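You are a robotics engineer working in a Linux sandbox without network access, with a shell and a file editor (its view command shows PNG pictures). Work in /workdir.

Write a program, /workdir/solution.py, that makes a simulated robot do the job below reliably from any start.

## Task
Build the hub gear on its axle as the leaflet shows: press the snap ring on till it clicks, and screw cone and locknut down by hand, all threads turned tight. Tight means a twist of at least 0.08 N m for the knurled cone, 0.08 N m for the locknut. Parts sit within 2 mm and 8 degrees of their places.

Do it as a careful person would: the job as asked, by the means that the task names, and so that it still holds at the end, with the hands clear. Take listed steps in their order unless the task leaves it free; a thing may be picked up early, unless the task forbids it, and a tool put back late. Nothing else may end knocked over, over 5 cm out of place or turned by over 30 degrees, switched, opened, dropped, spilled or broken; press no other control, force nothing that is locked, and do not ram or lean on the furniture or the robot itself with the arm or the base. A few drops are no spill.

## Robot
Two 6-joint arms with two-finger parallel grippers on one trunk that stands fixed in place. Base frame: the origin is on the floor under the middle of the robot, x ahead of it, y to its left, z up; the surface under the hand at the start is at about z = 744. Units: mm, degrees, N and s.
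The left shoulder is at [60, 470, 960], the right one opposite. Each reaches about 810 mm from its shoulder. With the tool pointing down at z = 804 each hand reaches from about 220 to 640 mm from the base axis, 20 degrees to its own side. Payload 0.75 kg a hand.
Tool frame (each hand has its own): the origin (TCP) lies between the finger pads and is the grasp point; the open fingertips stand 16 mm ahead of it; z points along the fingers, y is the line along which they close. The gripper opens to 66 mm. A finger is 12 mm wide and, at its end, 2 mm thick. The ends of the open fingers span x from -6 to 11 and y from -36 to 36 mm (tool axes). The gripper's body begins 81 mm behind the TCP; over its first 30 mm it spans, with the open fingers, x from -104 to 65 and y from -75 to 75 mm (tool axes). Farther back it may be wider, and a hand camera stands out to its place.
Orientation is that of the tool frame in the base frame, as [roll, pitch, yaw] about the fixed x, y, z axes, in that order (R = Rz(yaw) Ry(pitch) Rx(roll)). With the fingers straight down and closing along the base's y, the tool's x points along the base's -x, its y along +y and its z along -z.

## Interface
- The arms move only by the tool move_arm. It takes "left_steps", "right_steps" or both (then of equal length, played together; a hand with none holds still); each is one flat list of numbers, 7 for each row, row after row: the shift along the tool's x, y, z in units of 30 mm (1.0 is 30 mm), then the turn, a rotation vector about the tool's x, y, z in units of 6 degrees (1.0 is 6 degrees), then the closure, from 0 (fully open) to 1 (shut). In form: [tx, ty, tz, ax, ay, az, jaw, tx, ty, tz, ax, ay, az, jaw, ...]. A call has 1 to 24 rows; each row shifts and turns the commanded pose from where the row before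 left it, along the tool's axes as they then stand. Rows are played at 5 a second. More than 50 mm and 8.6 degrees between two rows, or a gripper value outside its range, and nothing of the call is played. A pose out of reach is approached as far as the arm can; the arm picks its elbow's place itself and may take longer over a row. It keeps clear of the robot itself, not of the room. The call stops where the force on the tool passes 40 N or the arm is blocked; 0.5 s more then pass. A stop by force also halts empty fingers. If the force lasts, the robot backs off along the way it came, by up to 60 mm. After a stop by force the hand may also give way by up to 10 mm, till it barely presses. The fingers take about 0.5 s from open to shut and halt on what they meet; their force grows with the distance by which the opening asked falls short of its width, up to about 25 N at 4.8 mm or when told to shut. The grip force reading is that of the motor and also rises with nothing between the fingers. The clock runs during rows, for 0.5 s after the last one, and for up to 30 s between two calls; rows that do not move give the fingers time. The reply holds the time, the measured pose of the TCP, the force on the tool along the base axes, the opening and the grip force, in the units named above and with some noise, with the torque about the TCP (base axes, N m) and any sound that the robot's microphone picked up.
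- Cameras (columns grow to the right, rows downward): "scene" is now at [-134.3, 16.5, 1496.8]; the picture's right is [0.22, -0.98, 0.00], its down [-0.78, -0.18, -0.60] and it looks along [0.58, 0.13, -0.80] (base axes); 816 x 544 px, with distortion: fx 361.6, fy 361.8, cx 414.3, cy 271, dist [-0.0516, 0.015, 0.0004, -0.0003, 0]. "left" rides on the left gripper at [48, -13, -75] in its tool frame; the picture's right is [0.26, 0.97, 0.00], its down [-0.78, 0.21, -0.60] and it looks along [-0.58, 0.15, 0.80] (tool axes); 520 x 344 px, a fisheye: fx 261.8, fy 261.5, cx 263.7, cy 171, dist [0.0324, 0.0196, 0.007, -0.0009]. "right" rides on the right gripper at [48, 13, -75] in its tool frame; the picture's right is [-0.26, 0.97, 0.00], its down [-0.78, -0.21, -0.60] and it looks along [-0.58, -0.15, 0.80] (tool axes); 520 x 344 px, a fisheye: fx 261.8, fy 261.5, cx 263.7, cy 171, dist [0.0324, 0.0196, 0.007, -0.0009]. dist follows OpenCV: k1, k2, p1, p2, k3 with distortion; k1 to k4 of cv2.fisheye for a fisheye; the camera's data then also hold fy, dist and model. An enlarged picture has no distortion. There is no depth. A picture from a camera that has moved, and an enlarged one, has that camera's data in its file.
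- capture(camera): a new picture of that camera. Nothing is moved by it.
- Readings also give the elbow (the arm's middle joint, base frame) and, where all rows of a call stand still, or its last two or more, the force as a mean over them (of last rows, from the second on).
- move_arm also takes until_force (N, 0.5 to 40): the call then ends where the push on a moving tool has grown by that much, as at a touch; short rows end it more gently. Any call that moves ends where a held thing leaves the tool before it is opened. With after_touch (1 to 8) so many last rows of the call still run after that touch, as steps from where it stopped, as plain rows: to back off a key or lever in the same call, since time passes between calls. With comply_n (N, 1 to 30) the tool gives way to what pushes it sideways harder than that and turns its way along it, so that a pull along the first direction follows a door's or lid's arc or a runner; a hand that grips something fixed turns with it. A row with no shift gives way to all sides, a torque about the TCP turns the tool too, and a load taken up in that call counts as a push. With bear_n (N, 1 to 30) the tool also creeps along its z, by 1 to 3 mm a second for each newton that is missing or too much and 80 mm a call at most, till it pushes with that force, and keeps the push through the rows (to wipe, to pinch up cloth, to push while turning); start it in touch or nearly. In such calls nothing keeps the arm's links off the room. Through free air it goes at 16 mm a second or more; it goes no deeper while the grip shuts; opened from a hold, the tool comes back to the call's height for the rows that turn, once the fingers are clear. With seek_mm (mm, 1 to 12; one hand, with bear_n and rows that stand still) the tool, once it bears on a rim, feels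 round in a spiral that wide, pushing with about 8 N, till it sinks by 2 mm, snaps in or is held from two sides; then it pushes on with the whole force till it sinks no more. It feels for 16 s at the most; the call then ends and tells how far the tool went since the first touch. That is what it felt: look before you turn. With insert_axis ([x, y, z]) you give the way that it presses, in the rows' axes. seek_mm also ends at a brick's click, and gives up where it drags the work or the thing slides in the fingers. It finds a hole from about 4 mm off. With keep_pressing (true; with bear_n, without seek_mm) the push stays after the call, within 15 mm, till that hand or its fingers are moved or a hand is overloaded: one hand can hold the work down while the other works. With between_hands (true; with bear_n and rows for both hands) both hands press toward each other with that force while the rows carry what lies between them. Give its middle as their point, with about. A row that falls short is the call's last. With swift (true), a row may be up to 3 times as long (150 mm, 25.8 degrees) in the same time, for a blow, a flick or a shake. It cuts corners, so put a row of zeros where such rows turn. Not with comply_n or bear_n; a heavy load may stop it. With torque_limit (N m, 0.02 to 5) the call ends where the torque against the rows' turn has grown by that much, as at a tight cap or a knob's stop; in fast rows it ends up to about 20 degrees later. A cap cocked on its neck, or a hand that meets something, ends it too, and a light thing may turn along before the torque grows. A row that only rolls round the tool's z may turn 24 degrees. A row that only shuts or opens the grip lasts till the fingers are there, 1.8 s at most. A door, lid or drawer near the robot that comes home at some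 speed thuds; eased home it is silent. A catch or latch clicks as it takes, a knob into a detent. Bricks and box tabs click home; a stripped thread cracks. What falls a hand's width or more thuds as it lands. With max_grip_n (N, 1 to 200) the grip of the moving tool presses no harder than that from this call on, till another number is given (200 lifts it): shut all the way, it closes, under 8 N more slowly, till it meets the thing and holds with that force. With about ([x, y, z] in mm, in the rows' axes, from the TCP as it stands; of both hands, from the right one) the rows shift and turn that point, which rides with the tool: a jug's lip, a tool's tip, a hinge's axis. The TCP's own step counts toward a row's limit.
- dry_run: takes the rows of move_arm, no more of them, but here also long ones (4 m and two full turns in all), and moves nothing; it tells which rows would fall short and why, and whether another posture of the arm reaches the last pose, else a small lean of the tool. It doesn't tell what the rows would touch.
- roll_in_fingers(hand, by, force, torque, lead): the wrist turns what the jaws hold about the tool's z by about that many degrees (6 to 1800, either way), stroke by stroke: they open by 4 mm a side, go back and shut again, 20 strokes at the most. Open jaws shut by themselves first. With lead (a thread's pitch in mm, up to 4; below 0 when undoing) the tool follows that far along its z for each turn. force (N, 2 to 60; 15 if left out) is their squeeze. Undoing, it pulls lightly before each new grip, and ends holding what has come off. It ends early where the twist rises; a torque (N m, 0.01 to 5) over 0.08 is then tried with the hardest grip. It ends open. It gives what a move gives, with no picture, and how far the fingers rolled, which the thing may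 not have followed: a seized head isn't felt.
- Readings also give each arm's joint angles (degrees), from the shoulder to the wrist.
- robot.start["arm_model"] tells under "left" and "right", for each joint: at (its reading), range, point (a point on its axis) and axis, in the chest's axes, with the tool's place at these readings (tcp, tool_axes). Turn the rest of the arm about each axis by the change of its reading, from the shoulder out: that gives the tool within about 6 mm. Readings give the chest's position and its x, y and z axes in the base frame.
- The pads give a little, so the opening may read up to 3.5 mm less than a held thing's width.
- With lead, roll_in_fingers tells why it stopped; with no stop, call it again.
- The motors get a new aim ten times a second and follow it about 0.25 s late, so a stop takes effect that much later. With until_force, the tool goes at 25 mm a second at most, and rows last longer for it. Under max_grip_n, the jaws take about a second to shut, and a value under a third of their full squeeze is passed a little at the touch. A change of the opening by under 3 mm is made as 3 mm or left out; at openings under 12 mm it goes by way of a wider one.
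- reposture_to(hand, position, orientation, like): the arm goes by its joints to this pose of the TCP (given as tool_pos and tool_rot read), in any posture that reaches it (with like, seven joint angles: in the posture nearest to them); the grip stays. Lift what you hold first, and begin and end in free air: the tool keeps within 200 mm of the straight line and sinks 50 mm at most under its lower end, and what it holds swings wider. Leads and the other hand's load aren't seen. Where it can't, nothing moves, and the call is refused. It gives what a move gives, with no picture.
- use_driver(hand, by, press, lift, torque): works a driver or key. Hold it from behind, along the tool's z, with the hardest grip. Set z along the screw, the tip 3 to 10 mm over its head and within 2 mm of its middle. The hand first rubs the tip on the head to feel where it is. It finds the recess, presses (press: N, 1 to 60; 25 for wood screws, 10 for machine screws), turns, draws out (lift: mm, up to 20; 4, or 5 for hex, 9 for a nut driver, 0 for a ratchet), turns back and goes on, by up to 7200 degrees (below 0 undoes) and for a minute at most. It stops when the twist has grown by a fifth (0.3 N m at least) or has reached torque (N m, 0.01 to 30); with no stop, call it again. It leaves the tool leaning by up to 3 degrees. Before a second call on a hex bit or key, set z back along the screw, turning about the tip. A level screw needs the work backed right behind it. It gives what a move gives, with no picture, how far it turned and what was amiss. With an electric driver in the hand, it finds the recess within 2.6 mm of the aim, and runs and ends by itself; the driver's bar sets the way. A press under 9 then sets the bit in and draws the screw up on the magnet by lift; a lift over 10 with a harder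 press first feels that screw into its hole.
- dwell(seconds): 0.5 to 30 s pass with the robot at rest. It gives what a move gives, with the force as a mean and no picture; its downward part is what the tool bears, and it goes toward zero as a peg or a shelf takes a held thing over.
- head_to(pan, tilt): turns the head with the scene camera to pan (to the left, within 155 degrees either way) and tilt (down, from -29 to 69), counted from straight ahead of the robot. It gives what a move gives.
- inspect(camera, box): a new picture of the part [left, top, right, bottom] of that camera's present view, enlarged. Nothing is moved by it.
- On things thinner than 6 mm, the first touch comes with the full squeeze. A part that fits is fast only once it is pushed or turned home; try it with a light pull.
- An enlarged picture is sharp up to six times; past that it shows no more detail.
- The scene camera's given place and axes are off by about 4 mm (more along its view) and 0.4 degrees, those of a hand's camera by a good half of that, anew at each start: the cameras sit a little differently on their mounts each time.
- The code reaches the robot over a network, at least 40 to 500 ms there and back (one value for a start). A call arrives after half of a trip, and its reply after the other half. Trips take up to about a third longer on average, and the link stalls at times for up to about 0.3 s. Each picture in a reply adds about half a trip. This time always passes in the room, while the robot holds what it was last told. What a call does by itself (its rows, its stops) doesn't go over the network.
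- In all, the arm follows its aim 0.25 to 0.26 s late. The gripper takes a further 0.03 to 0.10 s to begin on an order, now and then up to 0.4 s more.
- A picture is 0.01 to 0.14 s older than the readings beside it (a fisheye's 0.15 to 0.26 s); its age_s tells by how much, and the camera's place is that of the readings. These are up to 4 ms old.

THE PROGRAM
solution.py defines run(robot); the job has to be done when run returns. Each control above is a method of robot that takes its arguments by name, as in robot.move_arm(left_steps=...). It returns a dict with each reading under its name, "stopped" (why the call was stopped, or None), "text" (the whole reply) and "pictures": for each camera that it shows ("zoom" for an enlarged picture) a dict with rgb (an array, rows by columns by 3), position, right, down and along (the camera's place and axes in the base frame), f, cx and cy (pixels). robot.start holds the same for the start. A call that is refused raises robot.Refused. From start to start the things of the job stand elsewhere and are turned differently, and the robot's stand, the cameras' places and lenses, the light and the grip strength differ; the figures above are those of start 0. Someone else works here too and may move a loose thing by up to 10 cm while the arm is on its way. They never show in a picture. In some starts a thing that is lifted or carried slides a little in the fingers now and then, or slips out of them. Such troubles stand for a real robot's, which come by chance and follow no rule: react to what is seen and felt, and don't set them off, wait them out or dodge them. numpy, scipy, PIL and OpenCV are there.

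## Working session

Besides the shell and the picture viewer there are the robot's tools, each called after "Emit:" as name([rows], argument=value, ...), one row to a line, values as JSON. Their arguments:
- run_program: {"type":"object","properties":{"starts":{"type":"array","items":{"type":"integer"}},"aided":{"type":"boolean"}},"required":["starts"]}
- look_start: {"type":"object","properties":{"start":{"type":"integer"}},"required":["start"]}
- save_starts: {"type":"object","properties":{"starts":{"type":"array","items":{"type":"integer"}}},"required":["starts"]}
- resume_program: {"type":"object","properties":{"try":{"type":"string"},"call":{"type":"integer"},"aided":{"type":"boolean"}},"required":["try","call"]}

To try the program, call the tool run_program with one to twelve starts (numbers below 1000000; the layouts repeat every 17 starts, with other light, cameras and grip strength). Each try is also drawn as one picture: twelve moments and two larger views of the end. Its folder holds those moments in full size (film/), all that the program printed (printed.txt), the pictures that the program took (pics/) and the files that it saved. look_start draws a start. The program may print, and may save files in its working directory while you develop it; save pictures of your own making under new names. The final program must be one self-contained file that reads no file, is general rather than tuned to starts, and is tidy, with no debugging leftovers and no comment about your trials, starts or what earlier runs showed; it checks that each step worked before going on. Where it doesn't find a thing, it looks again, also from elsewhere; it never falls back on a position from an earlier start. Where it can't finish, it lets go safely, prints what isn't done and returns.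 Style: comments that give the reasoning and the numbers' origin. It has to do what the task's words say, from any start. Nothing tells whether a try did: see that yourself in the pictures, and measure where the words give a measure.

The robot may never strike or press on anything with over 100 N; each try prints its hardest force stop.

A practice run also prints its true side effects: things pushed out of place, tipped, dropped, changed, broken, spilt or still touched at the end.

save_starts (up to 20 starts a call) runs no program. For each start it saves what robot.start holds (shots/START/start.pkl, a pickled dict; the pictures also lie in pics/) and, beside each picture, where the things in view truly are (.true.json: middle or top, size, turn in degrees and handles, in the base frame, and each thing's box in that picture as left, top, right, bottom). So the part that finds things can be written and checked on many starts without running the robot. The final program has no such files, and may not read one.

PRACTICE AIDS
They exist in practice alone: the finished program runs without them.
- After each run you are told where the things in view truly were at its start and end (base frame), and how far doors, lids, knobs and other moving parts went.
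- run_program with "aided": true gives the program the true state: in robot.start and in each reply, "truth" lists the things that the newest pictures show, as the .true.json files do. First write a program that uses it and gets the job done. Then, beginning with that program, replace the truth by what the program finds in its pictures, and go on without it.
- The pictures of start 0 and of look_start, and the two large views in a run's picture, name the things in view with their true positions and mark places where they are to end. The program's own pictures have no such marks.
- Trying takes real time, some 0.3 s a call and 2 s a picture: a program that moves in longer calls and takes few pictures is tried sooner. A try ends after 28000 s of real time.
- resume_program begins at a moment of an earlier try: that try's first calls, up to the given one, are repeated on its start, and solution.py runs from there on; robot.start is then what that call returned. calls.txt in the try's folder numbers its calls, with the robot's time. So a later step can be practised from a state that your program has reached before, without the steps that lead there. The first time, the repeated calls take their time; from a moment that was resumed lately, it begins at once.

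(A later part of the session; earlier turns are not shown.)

```bash
cd /workdir && cat src/80_handling.py src/90_job.py
```

```text
# ---------------------------------------------------------------------------------------------
# Picking parts up and putting them in their places. Each arm keeps an error of its own of some
# tenths of a mm, so the hand that does a job measures both the part and the place with its camera.
# ---------------------------------------------------------------------------------------------

class Fitter(Planner):
    def sight(self, arm, kind, T, margin, but):
        """A close-up of a thing, with what may hide it."""
        middle = apply(T, [0, 0, kind.height / 2])
        view = arm.look(middle, math.hypot(kind.radius, kind.height / 2) + margin)
        if view is None:
            raise Trouble(f"the {kind.name} is out of the camera's view")
        hiders = self.bench.hiders(view, middle, kind.radius, but) + [arm.fingers(0.1 if but is arm.part else 0.8)]
        if arm.part is not None and arm.part is not but:
            hiders.append((arm.part.kind.shape, arm.tool @ arm.held, 0.7))
        return view, hiders

    def see_loose(self, arm, part):
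        kind = part.kind
        view, hiders = self.sight(arm, kind, part.T, 14, part)
        T = locate(view, kind, part.T[:3, 3], self.bench.axle, hiders, 8, 3)
        T = refine([(view, hiders)], kind.shape, T, spread(3, 3, 6, 0.7 + lean_of(T) / 10), reaches=(6, 4, 3, 2)).T
        score = agreement(view, kind.shape, T, hiders)
        show('far ' + kind.name, view, [(kind.shape, T, hiders)], f'{score:.2f}')  #dbg
        print(f'    loose {kind.name} score {score:.2f} lean {lean_of(T):.0f}', pose_step(T, part.T)[:3], T[:3, 3])  #dbg
        if score < 0.42:
            raise Trouble(f"the {kind.name} is not where it was")
        part.T = T

    def see_held(self, arm):
        """Measure how the part lies in the fingers; it may have slid."""
        kind, expected = arm.part.kind, arm.tool @ arm.held
        view, hiders = self.sight(arm, kind, expected, 6, arm.part)
        best = (-1, None)
        for T, bonus in ((expected, 0.05), (slide(view, kind.shape, [expected], 5, hiders, shrink=3)[1], 0)):
            fit = refine([(view, hiders)], kind.shape, T, spread(1.0, 1.2, 4, 0.6), expected, reaches=(12, 8, 5, 3, 2, 2))
            best = max(best, (agreement(view, kind.shape, fit.T, hiders) + bonus, fit.T), key=lambda b: b[0])
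        score, T = best
        show('held ' + kind.name, view, [(kind.shape, T, hiders)], f'{score:.2f}')  #dbg
        print(f'    held {kind.name} score {score:.2f} w {arm.width}', pose_step(inverse(arm.tool) @ T, arm.held))  #dbg
        if score < 0.3:
            raise Trouble(f"the {kind.name} does not lie in the hand as it should")
        arm.held = inverse(arm.tool) @ T

    def see_stand(self, arm):
        axle = self.bench.axle
        view = arm.look(apply(axle, [[x, y, 0] for x, y in rectangle(32, 32)] + [[0, 0, AXLE_TOP]]), 4)
        if view is None:
            return axle
        hiders = [(p.kind.shape, p.T, 0.7) for p in self.bench.known() if p.built] + [arm.fingers(1.5)]
        if arm.part is not None:
            hiders.append((arm.part.kind.shape, arm.tool @ arm.held, 0.7))
        fit = refine([(view, hiders)], AXLE, axle, spread(0.8, 0.08, 0.3, 0.4), reaches=(6, 4, 3, 2))
        show('stand', view, [(AXLE, fit.T, hiders)], f'{fit.share:.2f}')  #dbg
        print(f'    stand share {fit.share:.2f} n {fit.count}', pose_step(fit.T, axle))  #dbg
        return fit.T

    def see_built(self, arm, part):
        """Measure a part that sits on the axle: it has some play there and may have turned."""
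        kind = part.kind
        view, hiders = self.sight(arm, kind, part.T, 4, part)
        expected = self.seat_pose(part.seat)
        expected[:3, :3] = rot_z(yaw_of(part.T))
        guesses = [expected @ pose(rotation=rot_z(yaw)) for yaw in (0, -4, 4, -8, 8, -12, 12)[:7 if kind.period else 1]]
        _, T = slide(view, kind.shape, guesses, 2, hiders, shrink=2)
        expected[:3, :3] = T[:3, :3]
        fit = refine([(view, hiders)], kind.shape, T, spread(0.8, 0.3, 3, 0.4), expected, reaches=(10, 7, 5, 3, 2, 2))
        show('built ' + kind.name, view, [(kind.shape, fit.T, hiders)], f'{fit.share:.2f}')  #dbg
        print(f'    built {kind.name} share {fit.share:.2f}', pose_step(fit.T, self.seat_pose(part.seat)))  #dbg
        self.bench.move(part, fit.T)
        return fit.T

    def see_host(self, arm, seat):
        if not seat.mouth:
            return self.bench.axle
        return self.see_stand(arm) if seat.host is None else self.see_built(arm, seat.host)

    def height_over(self, arm, part, T, span):
        """How high the part is seen over a pose that it should have, or None if it isn't seen there."""
        kind = part.kind
        view, hiders = self.sight(arm, kind, shifted(T, span / 2 * UP), 3 + span / 2, part)
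        fits = [refine([(view, hiders)], kind.shape, shifted(T, height * UP), spread(0.5, 1.5, 4, 0.7),
                       reaches=(9, 6, 4, 3, 2)).T for height in np.arange(0, span + 1, 1.5)]
        scores = [agreement(view, kind.shape, fit, hiders) - 0.01 * k for k, fit in enumerate(fits)]
        seen = fits[np.argmax(scores)]
        show('check ' + kind.name, view, [(kind.shape, seen, hiders)], f'{max(scores):.2f}')  #dbg
        print(f'    check {kind.name} score {max(scores):.2f}', pose_step(seen, T), np.array(scores))  #dbg
        if max(scores) < 0.35 or lean_of(seen) > 5:
            return None
        part.T = pose(T[:3, 3], rot_z(yaw_of(seen)))
        return seen[2, 3] - T[2, 3]

    def way_in(self, arm, goal, width):
        """The line along which the hand, with what it holds, best comes down to a pose."""
        lines, costs = zip(*arm.slants(goal))
        steps = np.array([[height * line for height in (7, 14, RUN_UP)] for line in lines])
        clear = self.bench.clearance(apply(goal, arm.outline(width)) + steps[:, :, None]).min(1)
        return lines[np.argmin(costs + 6 / np.clip(clear, 0.1, 6))]

    def hover(self, plan):
        kind = plan.part.kind
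        self.take(plan.arm)
        self.travel(plan.arm, shifted(plan.tool, max(RUN_UP, kind.height - kind.tip + 20) * UP), OPENING)

    def grasp(self, plan):
        """Come down over a part with open fingers and shut them on it."""
        arm, part, width = plan.arm, plan.part, plan.grip[1]
        arm.opening = opening_for(width)
        arm.approach(plan.tool, PADS, self.way_in(arm, plan.tool, arm.opening))
        short = (apply(arm.tool, PADS) - apply(plan.tool, PADS))[2]
        if short < 2.5:
            arm.send([], 0, rest=1)
        print(f'    shut: short {short:.1f} width {arm.width} of {width}', pose_step(arm.tool, plan.tool))  #dbg
        # The pads give, so the opening reads about 1 mm less than the part is wide.
        if short >= 2.5 or abs(arm.width + 1 - width) > 2:
            arm.go([arm.q], opening_for(width), rest=3)
            arm.rise(30)
            raise Trouble(f"the fingers did not get hold of the {part.kind.name}")
        arm.held = inverse(arm.tool) @ part.T
        arm.held[1, 3] -= apply(arm.held, [*plan.grip[2], part.kind.tip])[1]

    def pick(self, plan):
        """Take a loose part. The close look may call for another grip, and that for another look."""
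        part, kind = plan.part, plan.part.kind
        for _ in range(4):
            self.hover(plan)
            before, tool = plan, plan.tool
            self.see_loose(plan.arm, part)
            other = [[[0.6 * (arm is not plan.arm) + 0.3 * (grip is not plan.grip) + 0.3 * (tilt != plan.tilt)
                       for tilt in TILTS] for grip in kind.grips] for arm in self.arms]
            plan = self.match(part, self.bench.grip_costs(self.arms, part, part.T)[0] + other, plan.seat)
            if plan.cost > before.cost + 4:
                raise Trouble(f"the {kind.name} lies otherwise than it seemed")
            change = pose_step(plan.tool, tool)
            if plan.arm is before.arm and norm(change[3:]) < 25 and norm(change[:3]) < 10:
                break
        else:
            raise Trouble(f"no grip on the {kind.name} is settled on")
        print(f'  pick {kind.name} {plan.arm.side} cost {plan.cost:.1f} b {plan.grip[0]:.0f} tilt {plan.tilt} turn {plan.turn} lift {plan.lift:.1f}')  #dbg
        self.grasp(plan)
        plan.arm.part, part.T = part, None
        plan.arm.rise(25, rest=2)
        self.see_held(plan.arm)
        return plan

    def aim(self, plan, host=None):
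        """The tool pose that has the held part in its seat."""
        arm, seat = plan.arm, plan.seat
        T = (self.seat_pose(seat) if host is None else host @ seat.local) @ pose(rotation=rot_z(plan.turn))
        if plan.part.kind.turn < 10:
            T = T @ pose(rotation=rot_z(wrap(yaw_of(T @ plan.hold @ arm.held) - yaw_of(T))))
        return T @ inverse(arm.held)

    def sink(self, arm, goal, point, lag):
        """Go straight down to a pose and 2 mm beyond. The soft arm pushes with about 1.3 N for each mm
        that it falls behind, so it gives up at a lag. Returns how far over the pose it stays."""
        height = above = (apply(arm.tool, point) - apply(goal, point))[2]
        trace = []  #dbg
        while True:
            trace.append((height, *(apply(arm.tool, point) - apply(goal, point))[:2], above - height))  #dbg
            step = min(lag - max(above - height, 0), height + 2, 4.5)
            if step < 1:
                print('    sink', *[f'{h:.0f}:{l:.1f}' for h, _, _, l in trace], np.array(trace[-1][1:3]))  #dbg
                return above
            arm.shift(-step * UP)
            height, above = height - step, (apply(arm.tool, point) - apply(goal, point))[2]

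    def insert(self, plan):
        """Bring the held part into its seat; where it lands on the rim, look again and try again.
        Returns the pose of the seat."""
        arm, seat = plan.arm, plan.seat
        # Parts that go beside the axle first come down a little farther from it.
        away = (self.seat_pose(seat) - self.bench.axle)[:3, 3] * [1, 1, 0]
        away = 4 * unit(away) * (10 < norm(away) < 25)
        self.travel(arm, shifted(self.aim(plan), (seat.mouth + RUN_UP) * UP + away))
        for attempt in range(12):
            self.see_held(arm)
            host = self.see_host(arm, seat)
            goal, point = self.aim(plan, host), arm.held[:3, 3]
            entry = shifted(goal, seat.mouth * UP)
            arm.approach(entry, point, self.way_in(arm, entry, arm.width), 1.0)
            above = self.sink(arm, shifted(goal, (plan.lift + 2 * (plan.lift > 0)) * UP), point, 4.5 + attempt // 4 * 1.5)
            above += 2 * (plan.lift > 0)
            print(f'    attempt {attempt}: above {above:.1f} lift {plan.lift:.1f} mouth {seat.mouth:.0f}')  #dbg
            if above < 2.5 and (not seat.mouth or above + plan.lift < seat.mouth - 2.2):
                return host @ seat.local
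            arm.go([arm.q] + arm.line(shifted(goal, (seat.mouth + RUN_UP) * UP), arm.tool, 6), rest=2)
        raise Trouble(f"the {plan.part.kind.name} does not go into its place")

    def let_go(self, arm, width):
        """Take the push off, open a little and rise."""
        arm.go([arm.q], rest=0)
        arm.send([], opening_for(width, 3), rest=1)
        arm.part = None
        arm.rise(30, rest=2)

    def put(self, plan):
        arm, part, seat = plan.arm, plan.part, plan.seat
        T = self.insert(plan)
        part.T = pose(T[:3, 3], rot_z(yaw_of(arm.tool @ arm.held)))
        self.let_go(arm, plan.grip[1])
        if seat.mouth:
            height = self.height_over(arm, part, part.T, min(seat.mouth, 8))
            if height is None or height > 1.9:
                print('NOT SEATED', part.kind.name, height)  #dbg
            part.seat = seat

    def stroke(self, plan, angle, drop=0.0, **options):
        """Swing the hand about the axle, sinking by so many mm on the way."""
        arm, start, axis = plan.arm, plan.arm.wanted, self.bench.axle[:3, 3]
        shares = np.linspace(0, 1, int(abs(angle) / 8) + 2)[1:]
        arm.send([arm.lead(arm.readings_for(shifted(turned(start, angle * s * UP, axis), -drop * s * UP))) for s in shares],
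                 rest=1, **options)

    def plan_stroke(self, part, angle):
        """The grip for the longest easy stroke, up to an angle, on a part that sits on the axle."""
        kind = part.kind
        costs = worst = self.bench.grip_costs(self.arms, part, part.T, RUN_UP, gap=4, care=0.5)[0]
        step, best = math.copysign(360 / len(kind.grips), angle), None
        for k in range(1, math.ceil(angle / step - 0.01) + 1):
            worst = np.maximum(worst, np.roll(costs, -k * int(np.sign(angle)), 1))
            a, g, t = np.unravel_index(worst.argmin(), worst.shape)
            if worst[a, g, t] > costs.min() + 1.5:
                break
            best = Plan(worst[a, g, t], self.arms[a], part, kind.grips[g], TILTS[t], turn=step * min(k, angle / step))
        if best is None or best.cost == np.inf:
            raise Trouble(f"no hand can turn the {kind.name}")
        return best

    def turn(self, part, yaw):
        """Turn a part that sits on the axle to a yaw."""
        for _ in range(6):
            if abs(wrap(yaw - yaw_of(part.T))) < 3:
                return
            plan = self.plan_stroke(part, wrap(yaw - yaw_of(part.T)))
            print(f'  turn {part.kind.name} {plan.arm.side} by {plan.turn:.0f} tilt {plan.tilt} cost {plan.cost:.1f}')  #dbg
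            self.hover(plan)
            self.see_built(plan.arm, part)
            self.grasp(plan)
            self.stroke(plan, plan.turn)
            self.bench.move(part, part.T @ pose(rotation=rot_z(wrap(yaw_of(plan.arm.tool @ plan.arm.held) - yaw_of(part.T)))))
            self.let_go(plan.arm, plan.grip[1])
            self.see_built(plan.arm, part)


# ---------------------------------------------------------------------------------------------
# The job, in the leaflet's order.
# ---------------------------------------------------------------------------------------------

class Job(Fitter):
    def top(self, kind):
        return [p for p in self.bench.parts if p.kind is kind and p.built][-1]

    def on_axle(self, height, mouth=AXLE_TOP, drop=2.0):
        """A seat around the axle, turned as the leaflet draws it."""
        return [Seat(None, pose([0, 0, height], rot_z(-90)), mouth - height, drop)]

    def on(self, kind, point, mouth, drop, yaws=(0,)):
        """Seats at a point of a built part, repeated at these angles about its axis."""
        return [Seat(self.top(kind), pose(rotation=rot_z(yaw)) @ pose(point), mouth, drop) for yaw in yaws]

    def steps(self):
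        """Each kind of part with its seats; heights were measured on the kit."""
        yield CAGE, self.on_axle(29, 53, 4)
        yield CARRIER, self.on_axle(35, SUN_TOP)
        yield PIN, self.on(CARRIER, [0, PIN_CIRCLE, 3], 7, 3, (0, 120, 240))
        yield PLANET, self.on(CARRIER, [0, PIN_CIRCLE, 10], 13, 4, (0, 120, 240))
        yield GEAR_RING, self.on_axle(45)
        yield PAWL_KIND, self.on(GEAR_RING, [0, POCKET_RADIUS, 17], 5, 1, (0, 180))
        yield CLUTCH, self.on_axle(62)
        yield BALL_RING, self.on(GEAR_RING, [0, 0, 17], 13, 2)
        yield CAGE, self.on(BALL_RING, [0, 0, 15], 6, 3)
        yield DRIVER, self.on_axle(75)
        yield DUST_RING, self.on(DRIVER, [0, 0, 12], 10, 2)
        yield SPROCKET, self.on(DRIVER, [0, 0, 15], 7, 2)

    def ease(self, part, seat):
        """The hand can hardly reach over the axle into the carrier's far hole, so the carrier is
        turned by a third, which leaves it standing as before."""
        host, start = seat.host, seat.host.T
        yaws = [-90 + 120 * (round((yaw_of(start) + 90) / 120) + k) for k in (-1, 1)]
        costs = []
        for yaw in yaws:
            self.bench.move(host, pose(start[:3, 3], rot_z(yaw)))
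            costs.append(self.rate_seat(part, seat))
        self.bench.move(host, start)
        self.turn(host, yaws[np.argmin(costs)])
        self.rate_seat(part, seat)

    def fill(self, kind, seats):
        """Get one more part into one of these free seats, or a step nearer to it."""
        parts = [p for p in self.bench.known() if p.kind is kind and not p.built]
        if not parts:
            raise Trouble(f"no {kind.name} is to be seen")
        costs = [self.rate_seat(parts[0], seat) for seat in seats]
        if kind in (PIN, PLANET) and min(costs) > 5:
            self.ease(parts[0], seats[np.argmin(costs)])
        self.put(self.pick(self.choose(parts, seats)))

    def lay_down(self, arm):
        """Put what the hand holds on a free place of the mat, in the grip that it has."""
        part, tool = arm.part, inverse(arm.held)
        grips = [(g, t) for g in range(len(part.kind.grips)) for t in range(len(TILTS))]
        g, t = min(grips, key=lambda gt: norm(pose_step(grip_pose(part.kind, part.kind.grips[gt[0]], TILTS[gt[1]]), tool)[3:]))
        costs = np.full((2, len(part.kind.grips), len(TILTS)), np.inf)
        costs[self.arms.index(arm), g, t] = 0
        plan = min((self.match(part, costs, seat) for seat in self.stopovers(part, [arm])), key=lambda p: p.cost)
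        self.put(plan)

    def recover(self):
        for arm in self.arms:
            if arm.part is not None and arm.width > 2:
                self.lay_down(arm)
            arm.part = None
            self.travel(arm, self.raised(arm, arm.wanted))
            arm.jump(self.raised(arm, arm.wanted, CRUISE + 20))
        self.survey()

    def build(self, kind, seats):
        for _ in range(6 + 2 * len(seats)):
            free = [seat for seat in seats if all(p.seat is not seat for p in self.bench.parts)]
            if not free:
                return
            try:
                self.fill(kind, free)
                checkpoint(self.robot, self, f'{sum(p.built for p in self.bench.parts):02d}')  #dbg
            except Trouble as trouble:
                print(f"Trouble: {trouble}. Looking at the bench again.")
                self.recover()
        raise Trouble(f"the {kind.name} could not be fitted")


def run(robot):
    robot = Counted(robot)  #dbg
    job = Job(robot)
    job.start()
    checkpoint(robot, job, '00')  #dbg
    for kind, seats in job.steps():
        job.build(kind, seats)
```

```bash
cd /workdir && cat src/20_vision.py src/50_calibration.py
```

```text
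# ---------------------------------------------------------------------------------------------
# Seeing. Each thing is a wire model; its pose is found by laying the wires on the picture's
# edges. This needs no colour thresholds, so the light and the cameras' colour casts matter little.
# ---------------------------------------------------------------------------------------------

class Shape:
    """Edges to look for, and the solids that can hide them, in the thing's own frame."""

    def __init__(self):
        self.points, self.tangents = np.zeros((0, 3)), np.zeros((0, 3))
        self.tags = np.zeros(0, int)
        self.barrels, self.tubes, self.blocks = [], [], []

    def _edge(self, points, tangents, tag):
        self.points = np.vstack([self.points, points])
        self.tangents = np.vstack([self.tangents, unit(tangents)])
        self.tags = np.append(self.tags, np.full(len(points), tag))
        return self

    def circle(self, radius, z, at=(0, 0), tag=0, span=(0, 360), step=1.0):
        count = max(6, int(np.clip(2 * math.pi * radius / step, 28, 120) * (span[1] - span[0]) / 360))
        a = (span[0] + (np.arange(count) + 0.5) / count * (span[1] - span[0])) * DEG
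        c, s = np.cos(a), np.sin(a)
        return self._edge(np.stack([at[0] + radius * c, at[1] + radius * s, 0 * a + z], 1),
                          np.stack([-s, c, 0 * a], 1), tag)

    def line(self, a, b, tag=0, step=1.0):
        a, b = np.asarray(a, float), np.asarray(b, float)
        count = max(1, int(round(norm(b - a) / step)))
        t = (np.arange(count)[:, None] + 0.5) / count
        return self._edge(a + t * (b - a), np.tile(b - a, (count, 1)), tag)

    def outline(self, corners, z, tag=0, step=1.0):
        for a, b in zip(corners, np.roll(corners, -1, 0)):
            self.line([a[0], a[1], z], [b[0], b[1], z], tag, step)
        return self

    def barrel(self, radius, z0, z1, at=(0, 0), tag=0):
        """A cylinder's two side contours, which depend on where it is seen from."""
        self.barrels.append((radius, z0, z1, np.asarray(at, float), tag))
        return self

    def tube(self, inner, outer, z0, z1, at=(0, 0)):
        self.tubes.append((inner, outer, z0, z1, np.asarray(at, float)))
        return self

    def block(self, corners):
        """A convex solid, kept as its faces' planes."""
        self.blocks.append(ConvexHull(np.asarray(corners, float)).equations)
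        return self

    def prism(self, corners, z0, z1):
        return self.block([[x, y, z] for x, y in corners for z in (z0, z1)])

    def edges(self, eye):
        points, tangents, tags = [self.points], [self.tangents], [self.tags]
        for radius, z0, z1, at, tag in self.barrels:
            way = eye[:2] - at
            if norm(way) > 1.2 * radius:
                count = int(np.clip((z1 - z0) / 0.8, 3, 30))
                z = z0 + (np.arange(count) + 0.5) / count * (z1 - z0)
                for side in (-1, 1):
                    foot = polar(radius, heading(way) + side * math.acos(radius / norm(way)) / DEG)
                    points.append(foot + [at[0], at[1], 0] + z[:, None] * UP)
                    tangents.append(np.tile(UP, (count, 1)))
                    tags.append(np.full(count, tag))
        return np.vstack(points), np.vstack(tangents), np.concatenate(tags)

    def hides(self, points, eye, grow):
        """Which points lie behind one of the solids, these being grown by so many mm."""
        way = eye - points
        hidden = np.zeros(len(points), bool)
        rise = np.where(np.abs(way[:, 2]) < 1e-6, 1e-6, way[:, 2])
        for inner, outer, z0, z1, at in self.tubes:
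            ta, tb = (z0 - grow - points[:, 2]) / rise, (z1 + grow - points[:, 2]) / rise
            t0, t1 = np.maximum(np.minimum(ta, tb), 0), np.minimum(np.maximum(ta, tb), 1)
            p, w = points[:, :2] - at, way[:, :2]
            nearest = np.minimum(np.maximum(-(p * w).sum(1) / ((w * w).sum(1) + 1e-9), t0), t1)
            r0, r1, least = (np.linalg.norm(p + t[:, None] * w, axis=1) for t in (t0, t1, nearest))
            hidden |= (t0 < t1) & (least < outer + grow) & (np.maximum(r0, r1) > inner - grow - (inner == 0))
        for planes in self.blocks:
            out, rate = points @ planes[:, :3].T + planes[:, 3] - grow, way @ planes[:, :3].T
            t = -out / np.where(np.abs(rate) < 1e-9, 1e-9, rate)
            hidden |= np.where(rate < 0, t, 0).max(1).clip(0) < np.where(rate >= 0, t, 1).min(1).clip(None, 1)
        return hidden


class View:
    """An enlarged picture (it has no distortion) with the pose that its camera is taken to have."""

    def __init__(self, picture, camera=None):
        self.camera = camera_pose(picture) if camera is None else camera
        self.f, self.centre = picture["f"], np.array([picture["cx"], picture["cy"]])
        self.rgb = np.asarray(picture["rgb"], np.float32)
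        self.size = np.array(self.rgb.shape[1::-1])
        # The square root evens out the contrast of dark and of bright parts.
        self.image = cv2.GaussianBlur(16 * np.sqrt(self.rgb + 8), (0, 0), 0.8)
        self._fields = {}

    def project(self, points):
        p = (np.asarray(points, float) - self.camera[:3, 3]) @ self.camera[:3, :3]
        return self.f * p[..., :2] / np.maximum(p[..., 2:], 1.0) + self.centre

    def ray(self, pixel):
        return self.camera[:3, :3] @ np.append((np.asarray(pixel) - self.centre) / self.f, 1)

    def on_level(self, pixel, z):
        way = self.ray(pixel)
        return self.camera[:3, 3] + way * (z - self.camera[2, 3]) / way[2]

    def scale(self, point):
        """Pixels per mm at a point."""
        return self.f / max(1.0, (point - self.camera[:3, 3]) @ self.camera[:3, 2])

    def inside(self, pixels, margin=3):
        return ((pixels > margin) & (pixels < self.size - 1 - margin)).all(-1)

    def sample(self, pixels, image=None):
        pixels = np.asarray(pixels, np.float32)
        flat = pixels.reshape(len(pixels), -1, 2)
        got = cv2.remap(self.image if image is None else image, flat[..., 0], flat[..., 1],
                        cv2.INTER_LINEAR, borderMode=cv2.BORDER_REPLICATE)
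        return got.reshape(pixels.shape[:-1] + (-1,))

    def field(self, shrink):
        if shrink not in self._fields:
            small = cv2.resize(self.image, None, fx=1 / shrink, fy=1 / shrink, interpolation=cv2.INTER_AREA)
            self._fields[shrink] = edge_field(small)
        return self._fields[shrink]

    def visible(self, shape, T, others=(), tags=None):
        """The shape's edge points (base frame) that nothing hides, with their tangents."""
        eye = apply(inverse(T), self.camera[:3, 3])
        points, tangents, tag = shape.edges(eye)
        keep = ~shape.hides(points, eye, -0.08)
        if tags is not None:
            keep &= np.isin(tag, tags)
        points, tangents, tag = apply(T, points[keep]), tangents[keep] @ T[:3, :3].T, tag[keep]
        keep = (points - self.camera[:3, 3]) @ self.camera[:3, 2] > 10
        for other, place, grow in others:
            back = inverse(place)
            keep &= ~other.hides(apply(back, points), apply(back, self.camera[:3, 3]), grow)
        return points[keep], tangents[keep], tag[keep]

    def normals(self, points, tangents):
        pixels = self.project(points)
        along = unit(self.project(points + 0.1 * tangents) - pixels)
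        return pixels, np.stack([-along[:, 1], along[:, 0]], 1)


def camera_pose(picture):
    u, _, vt = np.linalg.svd(np.stack([picture[k] for k in ("right", "down", "along")], 1))
    return pose(picture["position"], u @ vt)


def edge_field(image, floor=2.5):
    """Each pixel's edge direction as a doubled angle, so that dark-to-light and light-to-dark
    count alike. Its length saturates, so a faint true edge counts about as much as a glaring one."""
    gx, gy = (cv2.Sobel(image, cv2.CV_32F, *d, scale=1 / 8) for d in ((1, 0), (0, 1)))
    xx, yy, xy = (gx * gx).mean(2), (gy * gy).mean(2), (gx * gy).mean(2)
    return np.dstack([xx - yy, 2 * xy]) / (xx + yy + floor ** 2)[..., None]


def doubled(normals):
    return np.stack([normals[:, 0] ** 2 - normals[:, 1] ** 2, 2 * normals[:, 0] * normals[:, 1]], 1)


def slide_scores(field, pixels, normals, reach):
    """How well the edges fit for every shift of up to so many pixels."""
    low = np.floor(pixels.min(0)).astype(int)
    cell = np.round(pixels - low).astype(int)
    pattern = np.zeros((cell[:, 1].max() + 1, cell[:, 0].max() + 1, 2), np.float32)
    np.add.at(pattern, (cell[:, 1], cell[:, 0]), doubled(normals) / len(pixels))
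    move = np.float32([[1, 0, reach - low[0]], [0, 1, reach - low[1]]])
    window = cv2.warpAffine(field, move, (pattern.shape[1] + 2 * reach, pattern.shape[0] + 2 * reach),
                            flags=cv2.INTER_NEAREST)
    return cv2.matchTemplate(window, pattern, cv2.TM_CCORR)


def slide(view, shape, guesses, reach_mm, others=(), tags=None, shrink=2):
    """The best of the guessed poses, each shifted across the line of sight to where it fits best."""
    best = (-1.0, guesses[0])
    for T in guesses:
        points, tangents, _ = view.visible(shape, T, others, tags)
        if len(points) < 8:
            continue
        middle = points.mean(0)
        scale = view.scale(middle)
        reach = int(reach_mm * scale / shrink) + 1
        pixels, normals = view.normals(points, tangents)
        keep = view.inside(pixels, -reach * shrink)
        if keep.sum() < 8:
            continue
        scores = slide_scores(view.field(shrink), (pixels[keep] + 0.5) / shrink - 0.5, normals[keep], reach)
        row, column = np.unravel_index(scores.argmax(), scores.shape)
        if scores[row, column] > best[0]:
            shift = view.camera[:3, :2] @ [column - reach, row - reach] * shrink / scale
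            best = (float(scores[row, column]), shifted(T, shift))
    return best


def agreement(view, shape, T, others=()):
    """How well the picture's edges run along the shape's: about 0.8 at best and 0 by chance."""
    pixels, normals = view.normals(*view.visible(shape, T, others)[:2])
    keep = view.inside(pixels)
    if keep.sum() < 8:
        return 0.0
    shrink = 1 if view.scale(T[:3, 3]) < 5 else 2
    found = view.sample((pixels[keep] + 0.5) / shrink - 0.5, view.field(shrink))
    return float((found * doubled(normals[keep])).sum(1).mean())


def nearest_edges(view, pixels, normals, reach):
    """Along each normal: the offset of the likeliest edge, and that edge's strength."""
    steps = np.arange(-math.ceil(reach) - 2, math.ceil(reach) + 2.1, 0.5)
    along = np.stack([normals[:, 1], -normals[:, 0]], 1)
    line = pixels[:, None] + steps[None, :, None] * normals[:, None]
    profile = sum(view.sample(line + k * along[:, None]) for k in (-1.5, 0, 1.5)) / 3
    slope = np.sqrt(((profile[:, 2:] - profile[:, :-2]) ** 2).mean(2))
    steps, mid = steps[2:-2], slope[:, 1:-1]
    peak = (mid >= slope[:, :-2]) & (mid > slope[:, 2:])
    merit = peak * mid / (mid + 6) * np.exp(-0.5 * (steps / (0.7 * reach)) ** 2)
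    k, rows = merit.argmax(1), np.arange(len(pixels))
    a, b, c = slope[rows, k], slope[rows, k + 1], slope[rows, k + 2]
    offset = steps[k] + 0.25 * np.clip((a - c) / np.minimum(a - 2 * b + c, -1e-6), -1, 1)
    return offset, b * peak[rows, k]


class Fit:
    """A fitted pose, with the share of the edges that were found and the pose's covariance
    (shift of the thing's origin in mm, then turn about it in degrees; base axes)."""

    def __init__(self, T, share=0.0, count=0, info=None, prior=None):
        self.T, self.share, self.count = T, share, count
        self.info = np.zeros((6, 6)) if info is None else info
        self.cov = np.eye(6) * 1e4 if prior is None else np.linalg.inv(self.info + prior)


def spread(shift, lean, yaw, height=None):
    """The information matrix of a guess with these standard deviations."""
    return np.diag(1 / np.array([shift, shift, shift if height is None else height, lean, lean, yaw]) ** 2)


def pose_step(T, start):
    return np.append(T[:3, 3] - start[:3, 3], rotvec(T[:3, :3] @ start[:3, :3].T))


def stepped(T, step):
    return pose(T[:3, 3] + step[:3], rot(step[3:]) @ T[:3, :3])


def refine(sights, shape, T, prior, expected=None, tags=None, reaches=(8, 5, 3, 3, 2, 2)):
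    """Robust least squares of a shape's pose on the edges in one or more (view, hiders) pairs.
    The prior is the information matrix of the expected pose."""
    expected = T if expected is None else expected
    fit = Fit(T)
    for reach in reaches:
        rows, offsets, strengths = [], [], []
        for view, others in sights:
            points, tangents, _ = view.visible(shape, T, others, tags)
            pixels, normals = view.normals(points, tangents)
            keep = view.inside(pixels)
            if keep.any():
                points, pixels, normals = points[keep], pixels[keep], normals[keep]
                offset, strength = nearest_edges(view, pixels, normals, reach)
                rate = np.stack([((view.project(points + 0.01 * e) - pixels) * normals).sum(1) / 0.01
                                 for e in np.eye(3)], 1)
                rows.append(np.hstack([rate, np.cross(points - T[:3, 3], rate) * DEG]))
                offsets.append(offset)
                strengths.append(strength)
        if sum(map(len, rows)) < 8:
            return Fit(T)
        J, offset, strength = np.vstack(rows), np.concatenate(offsets), np.concatenate(strengths)
        # Neighbouring points share their errors (bevels, glints), so one counts as 1.5 px.
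        trust = strength ** 2 / (strength ** 2 + 2.5 ** 2) / 1.5 ** 2
        step = np.zeros(6)
        for _ in range(4):
            weight = trust * np.clip(1 - ((offset - J @ step) / (0.9 * reach)) ** 2, 0, 1) ** 2
            info = J.T @ (J * weight[:, None])
            step = np.linalg.solve(info + prior, J.T @ (weight * offset) - prior @ pose_step(T, expected))
        T = stepped(T, step)
        found = (np.abs(offset - J @ step) < 1.0) & (strength > 1.5)
        fit = Fit(T, float(found.mean()), int(found.sum()), info, prior)
    return fit


# ---------------------------------------------------------------------------------------------
# Calibration. The hands lie degrees from where they are read. Views of the axle stand from several
# postures give each arm's joint offsets; a view of its own fingers gives the camera's mount.
# ---------------------------------------------------------------------------------------------

TABLE = 744.0
# The spreads that the robot's description gives for offsets, flex and camera mount.
ERROR_SPREAD = np.array([2, 2, 2, 4, 3, 5, 0.5, 0.5, 0.4, 2.5, 2.5, 2.5, 0.3, 0.3, 0.3])


def hand_rotation(bearing, tilt, roll=0.0, sideways=0.0):
    """Fingers down, then swung by tilt toward the bearing. With no roll the camera trails."""
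    return rot_z(bearing) @ rot([sideways, 0, 0]) @ rot_y(180 - tilt) @ rot_z(roll)


def viewpoint(arm, R, point, distance):
    """The tool pose from which the camera sees a point between the fingertips, so far away."""
    eye = arm.mount()[:3, 3]
    return pose(point - R @ (eye + distance * unit(PADS - eye)), R)


class Calibration:
    """Both arms' errors and the axle's pose, fitted to all that the hand cameras have seen."""

    def __init__(self, arms, axle):
        self.arms, self.axle, self.first_guess = arms, axle, axle
        self.stands, self.fingers = [], []

    def solve(self):
        middle = pose([0, 0, 50])

        def split(x):
            return {arm: x[15 * k:15 * k + 15] for k, arm in enumerate(self.arms)}, pose(x[30:33], rot_z(x[33]))

        def misfit(x):
            errors, axle = split(x)
            parts = [e / ERROR_SPREAD for e in errors.values()]
            parts.append(pose_step(axle, self.first_guess)[[0, 1, 2, 5]] / [6, 6, 1, 1])
            for arm, q, seen in self.stands:
                T = arm.true_pose(q, errors[arm]) @ arm.mount(errors[arm]) @ seen
                parts.append(pose_step(T @ middle, axle @ middle) / [0.25, 0.25, 0.25, 0.12, 0.12, 0.12])
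            for arm, seen in self.fingers:
                T = arm.mount(errors[arm]) @ seen
                parts.append(pose_step(T @ pose(PADS), pose(PADS)) / [0.25, 0.25, 0.25, 0.5, 0.5, 0.5])
            return np.concatenate(parts)

        start = np.concatenate([arm.errors for arm in self.arms] + [self.axle[:3, 3], [yaw_of(self.axle)]])
        result = least_squares(misfit, start, loss="soft_l1", f_scale=2.0, max_nfev=25)
        errors, self.axle = split(result.x)
        for arm in self.arms:
            arm.errors = errors[arm]
        self.left = misfit(result.x)[34:]  #dbg

    def see_fingers(self, arm):
        shape = fingers_shape(arm.width)
        view = arm.look(apply(arm.tool, [[3, -38, 16], [3, 38, 16], [0, -38, -12], [0, 38, -12]]), 8)
        guesses = [shifted(arm.tool, depth * view.camera[:3, 2]) for depth in (-6, -4, -2, 0, 2, 4, 6)]
        _, T = slide(view, shape, guesses, 8, shrink=3)
        fit = refine([(view, ())], shape, T, spread(3, 0.3, 0.3), arm.tool, reaches=(10, 8, 5, 3, 2, 2))
        show('fingers', view, [(shape, fit.T)], f'{fit.share:.2f}')  #dbg
        if fit.share > 0.55:
            self.fingers.append((arm, inverse(view.camera) @ fit.T))
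        return fit.share > 0.55

    def see_stand(self, arm):
        known = sum(a is arm for a, _, _ in self.stands)
        doubt = (40, 20, 12)[min(known, 2)]
        corners = [[x, y, 0] for x, y in rectangle(32, 32)] + [[0, 0, AXLE_TOP]]
        view = arm.look(apply(self.axle, corners), doubt * 0.7)
        if view is None:
            return False
        hiders = [arm.fingers(2.0)]
        eye, middle = view.camera[:3, 3], apply(self.axle, [0, 0, 20])
        line = unit(middle - eye)
        guesses = [turned(shifted(self.axle, depth * line), angle * line, eye)
                   for depth in ((-14, -7, 0, 7, 14) if known < 2 else (-5, 0, 5))
                   for angle in ((-9, -6, -3, 0, 3, 6, 9) if known < 2 else (-2, 0, 2))]
        _, T = slide(view, AXLE, guesses, doubt, tags=[PLATE], shrink=3)
        T = refine([(view, hiders)], AXLE, T, spread(20, 4, 4), tags=[PLATE], reaches=(10, 8, 6, 4, 3)).T
        fit = refine([(view, hiders)], AXLE, T, spread(20, 4, 4), reaches=(8, 6, 4, 3, 2, 2))
        show('stand', view, [(AXLE, fit.T, hiders)], f'{fit.share:.2f}')  #dbg
        good = fit.share > 0.45 and fit.count > 100
        if good:
            self.stands.append((arm, view.q, inverse(view.camera) @ fit.T))
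        return good

    def viewpoints(self, arm):
        """Postures that differ much in all three wrist joints, since these carry the largest errors."""
        point = apply(self.axle, [0, 0, 55])
        bearing = heading(point - SHOULDERS[arm.side])
        for tilt, roll, sideways in ((10, 0, 0), (0, 60, 0), (22, 35, 20), (30, 0, 0), (22, -35, -20), (0, -60, 0),
                                     (-8, 0, 0), (15, -30, 20), (15, 30, -20)):
            for more in range(0, 50, 5):
                T = viewpoint(arm, hand_rotation(bearing, tilt + more, roll, sideways), point, 230 + more)
                T[2, 3] = max(T[2, 3], TABLE + AXLE_TOP + 50)
                if arm.room(T) > 3:
                    yield T
                    break
```

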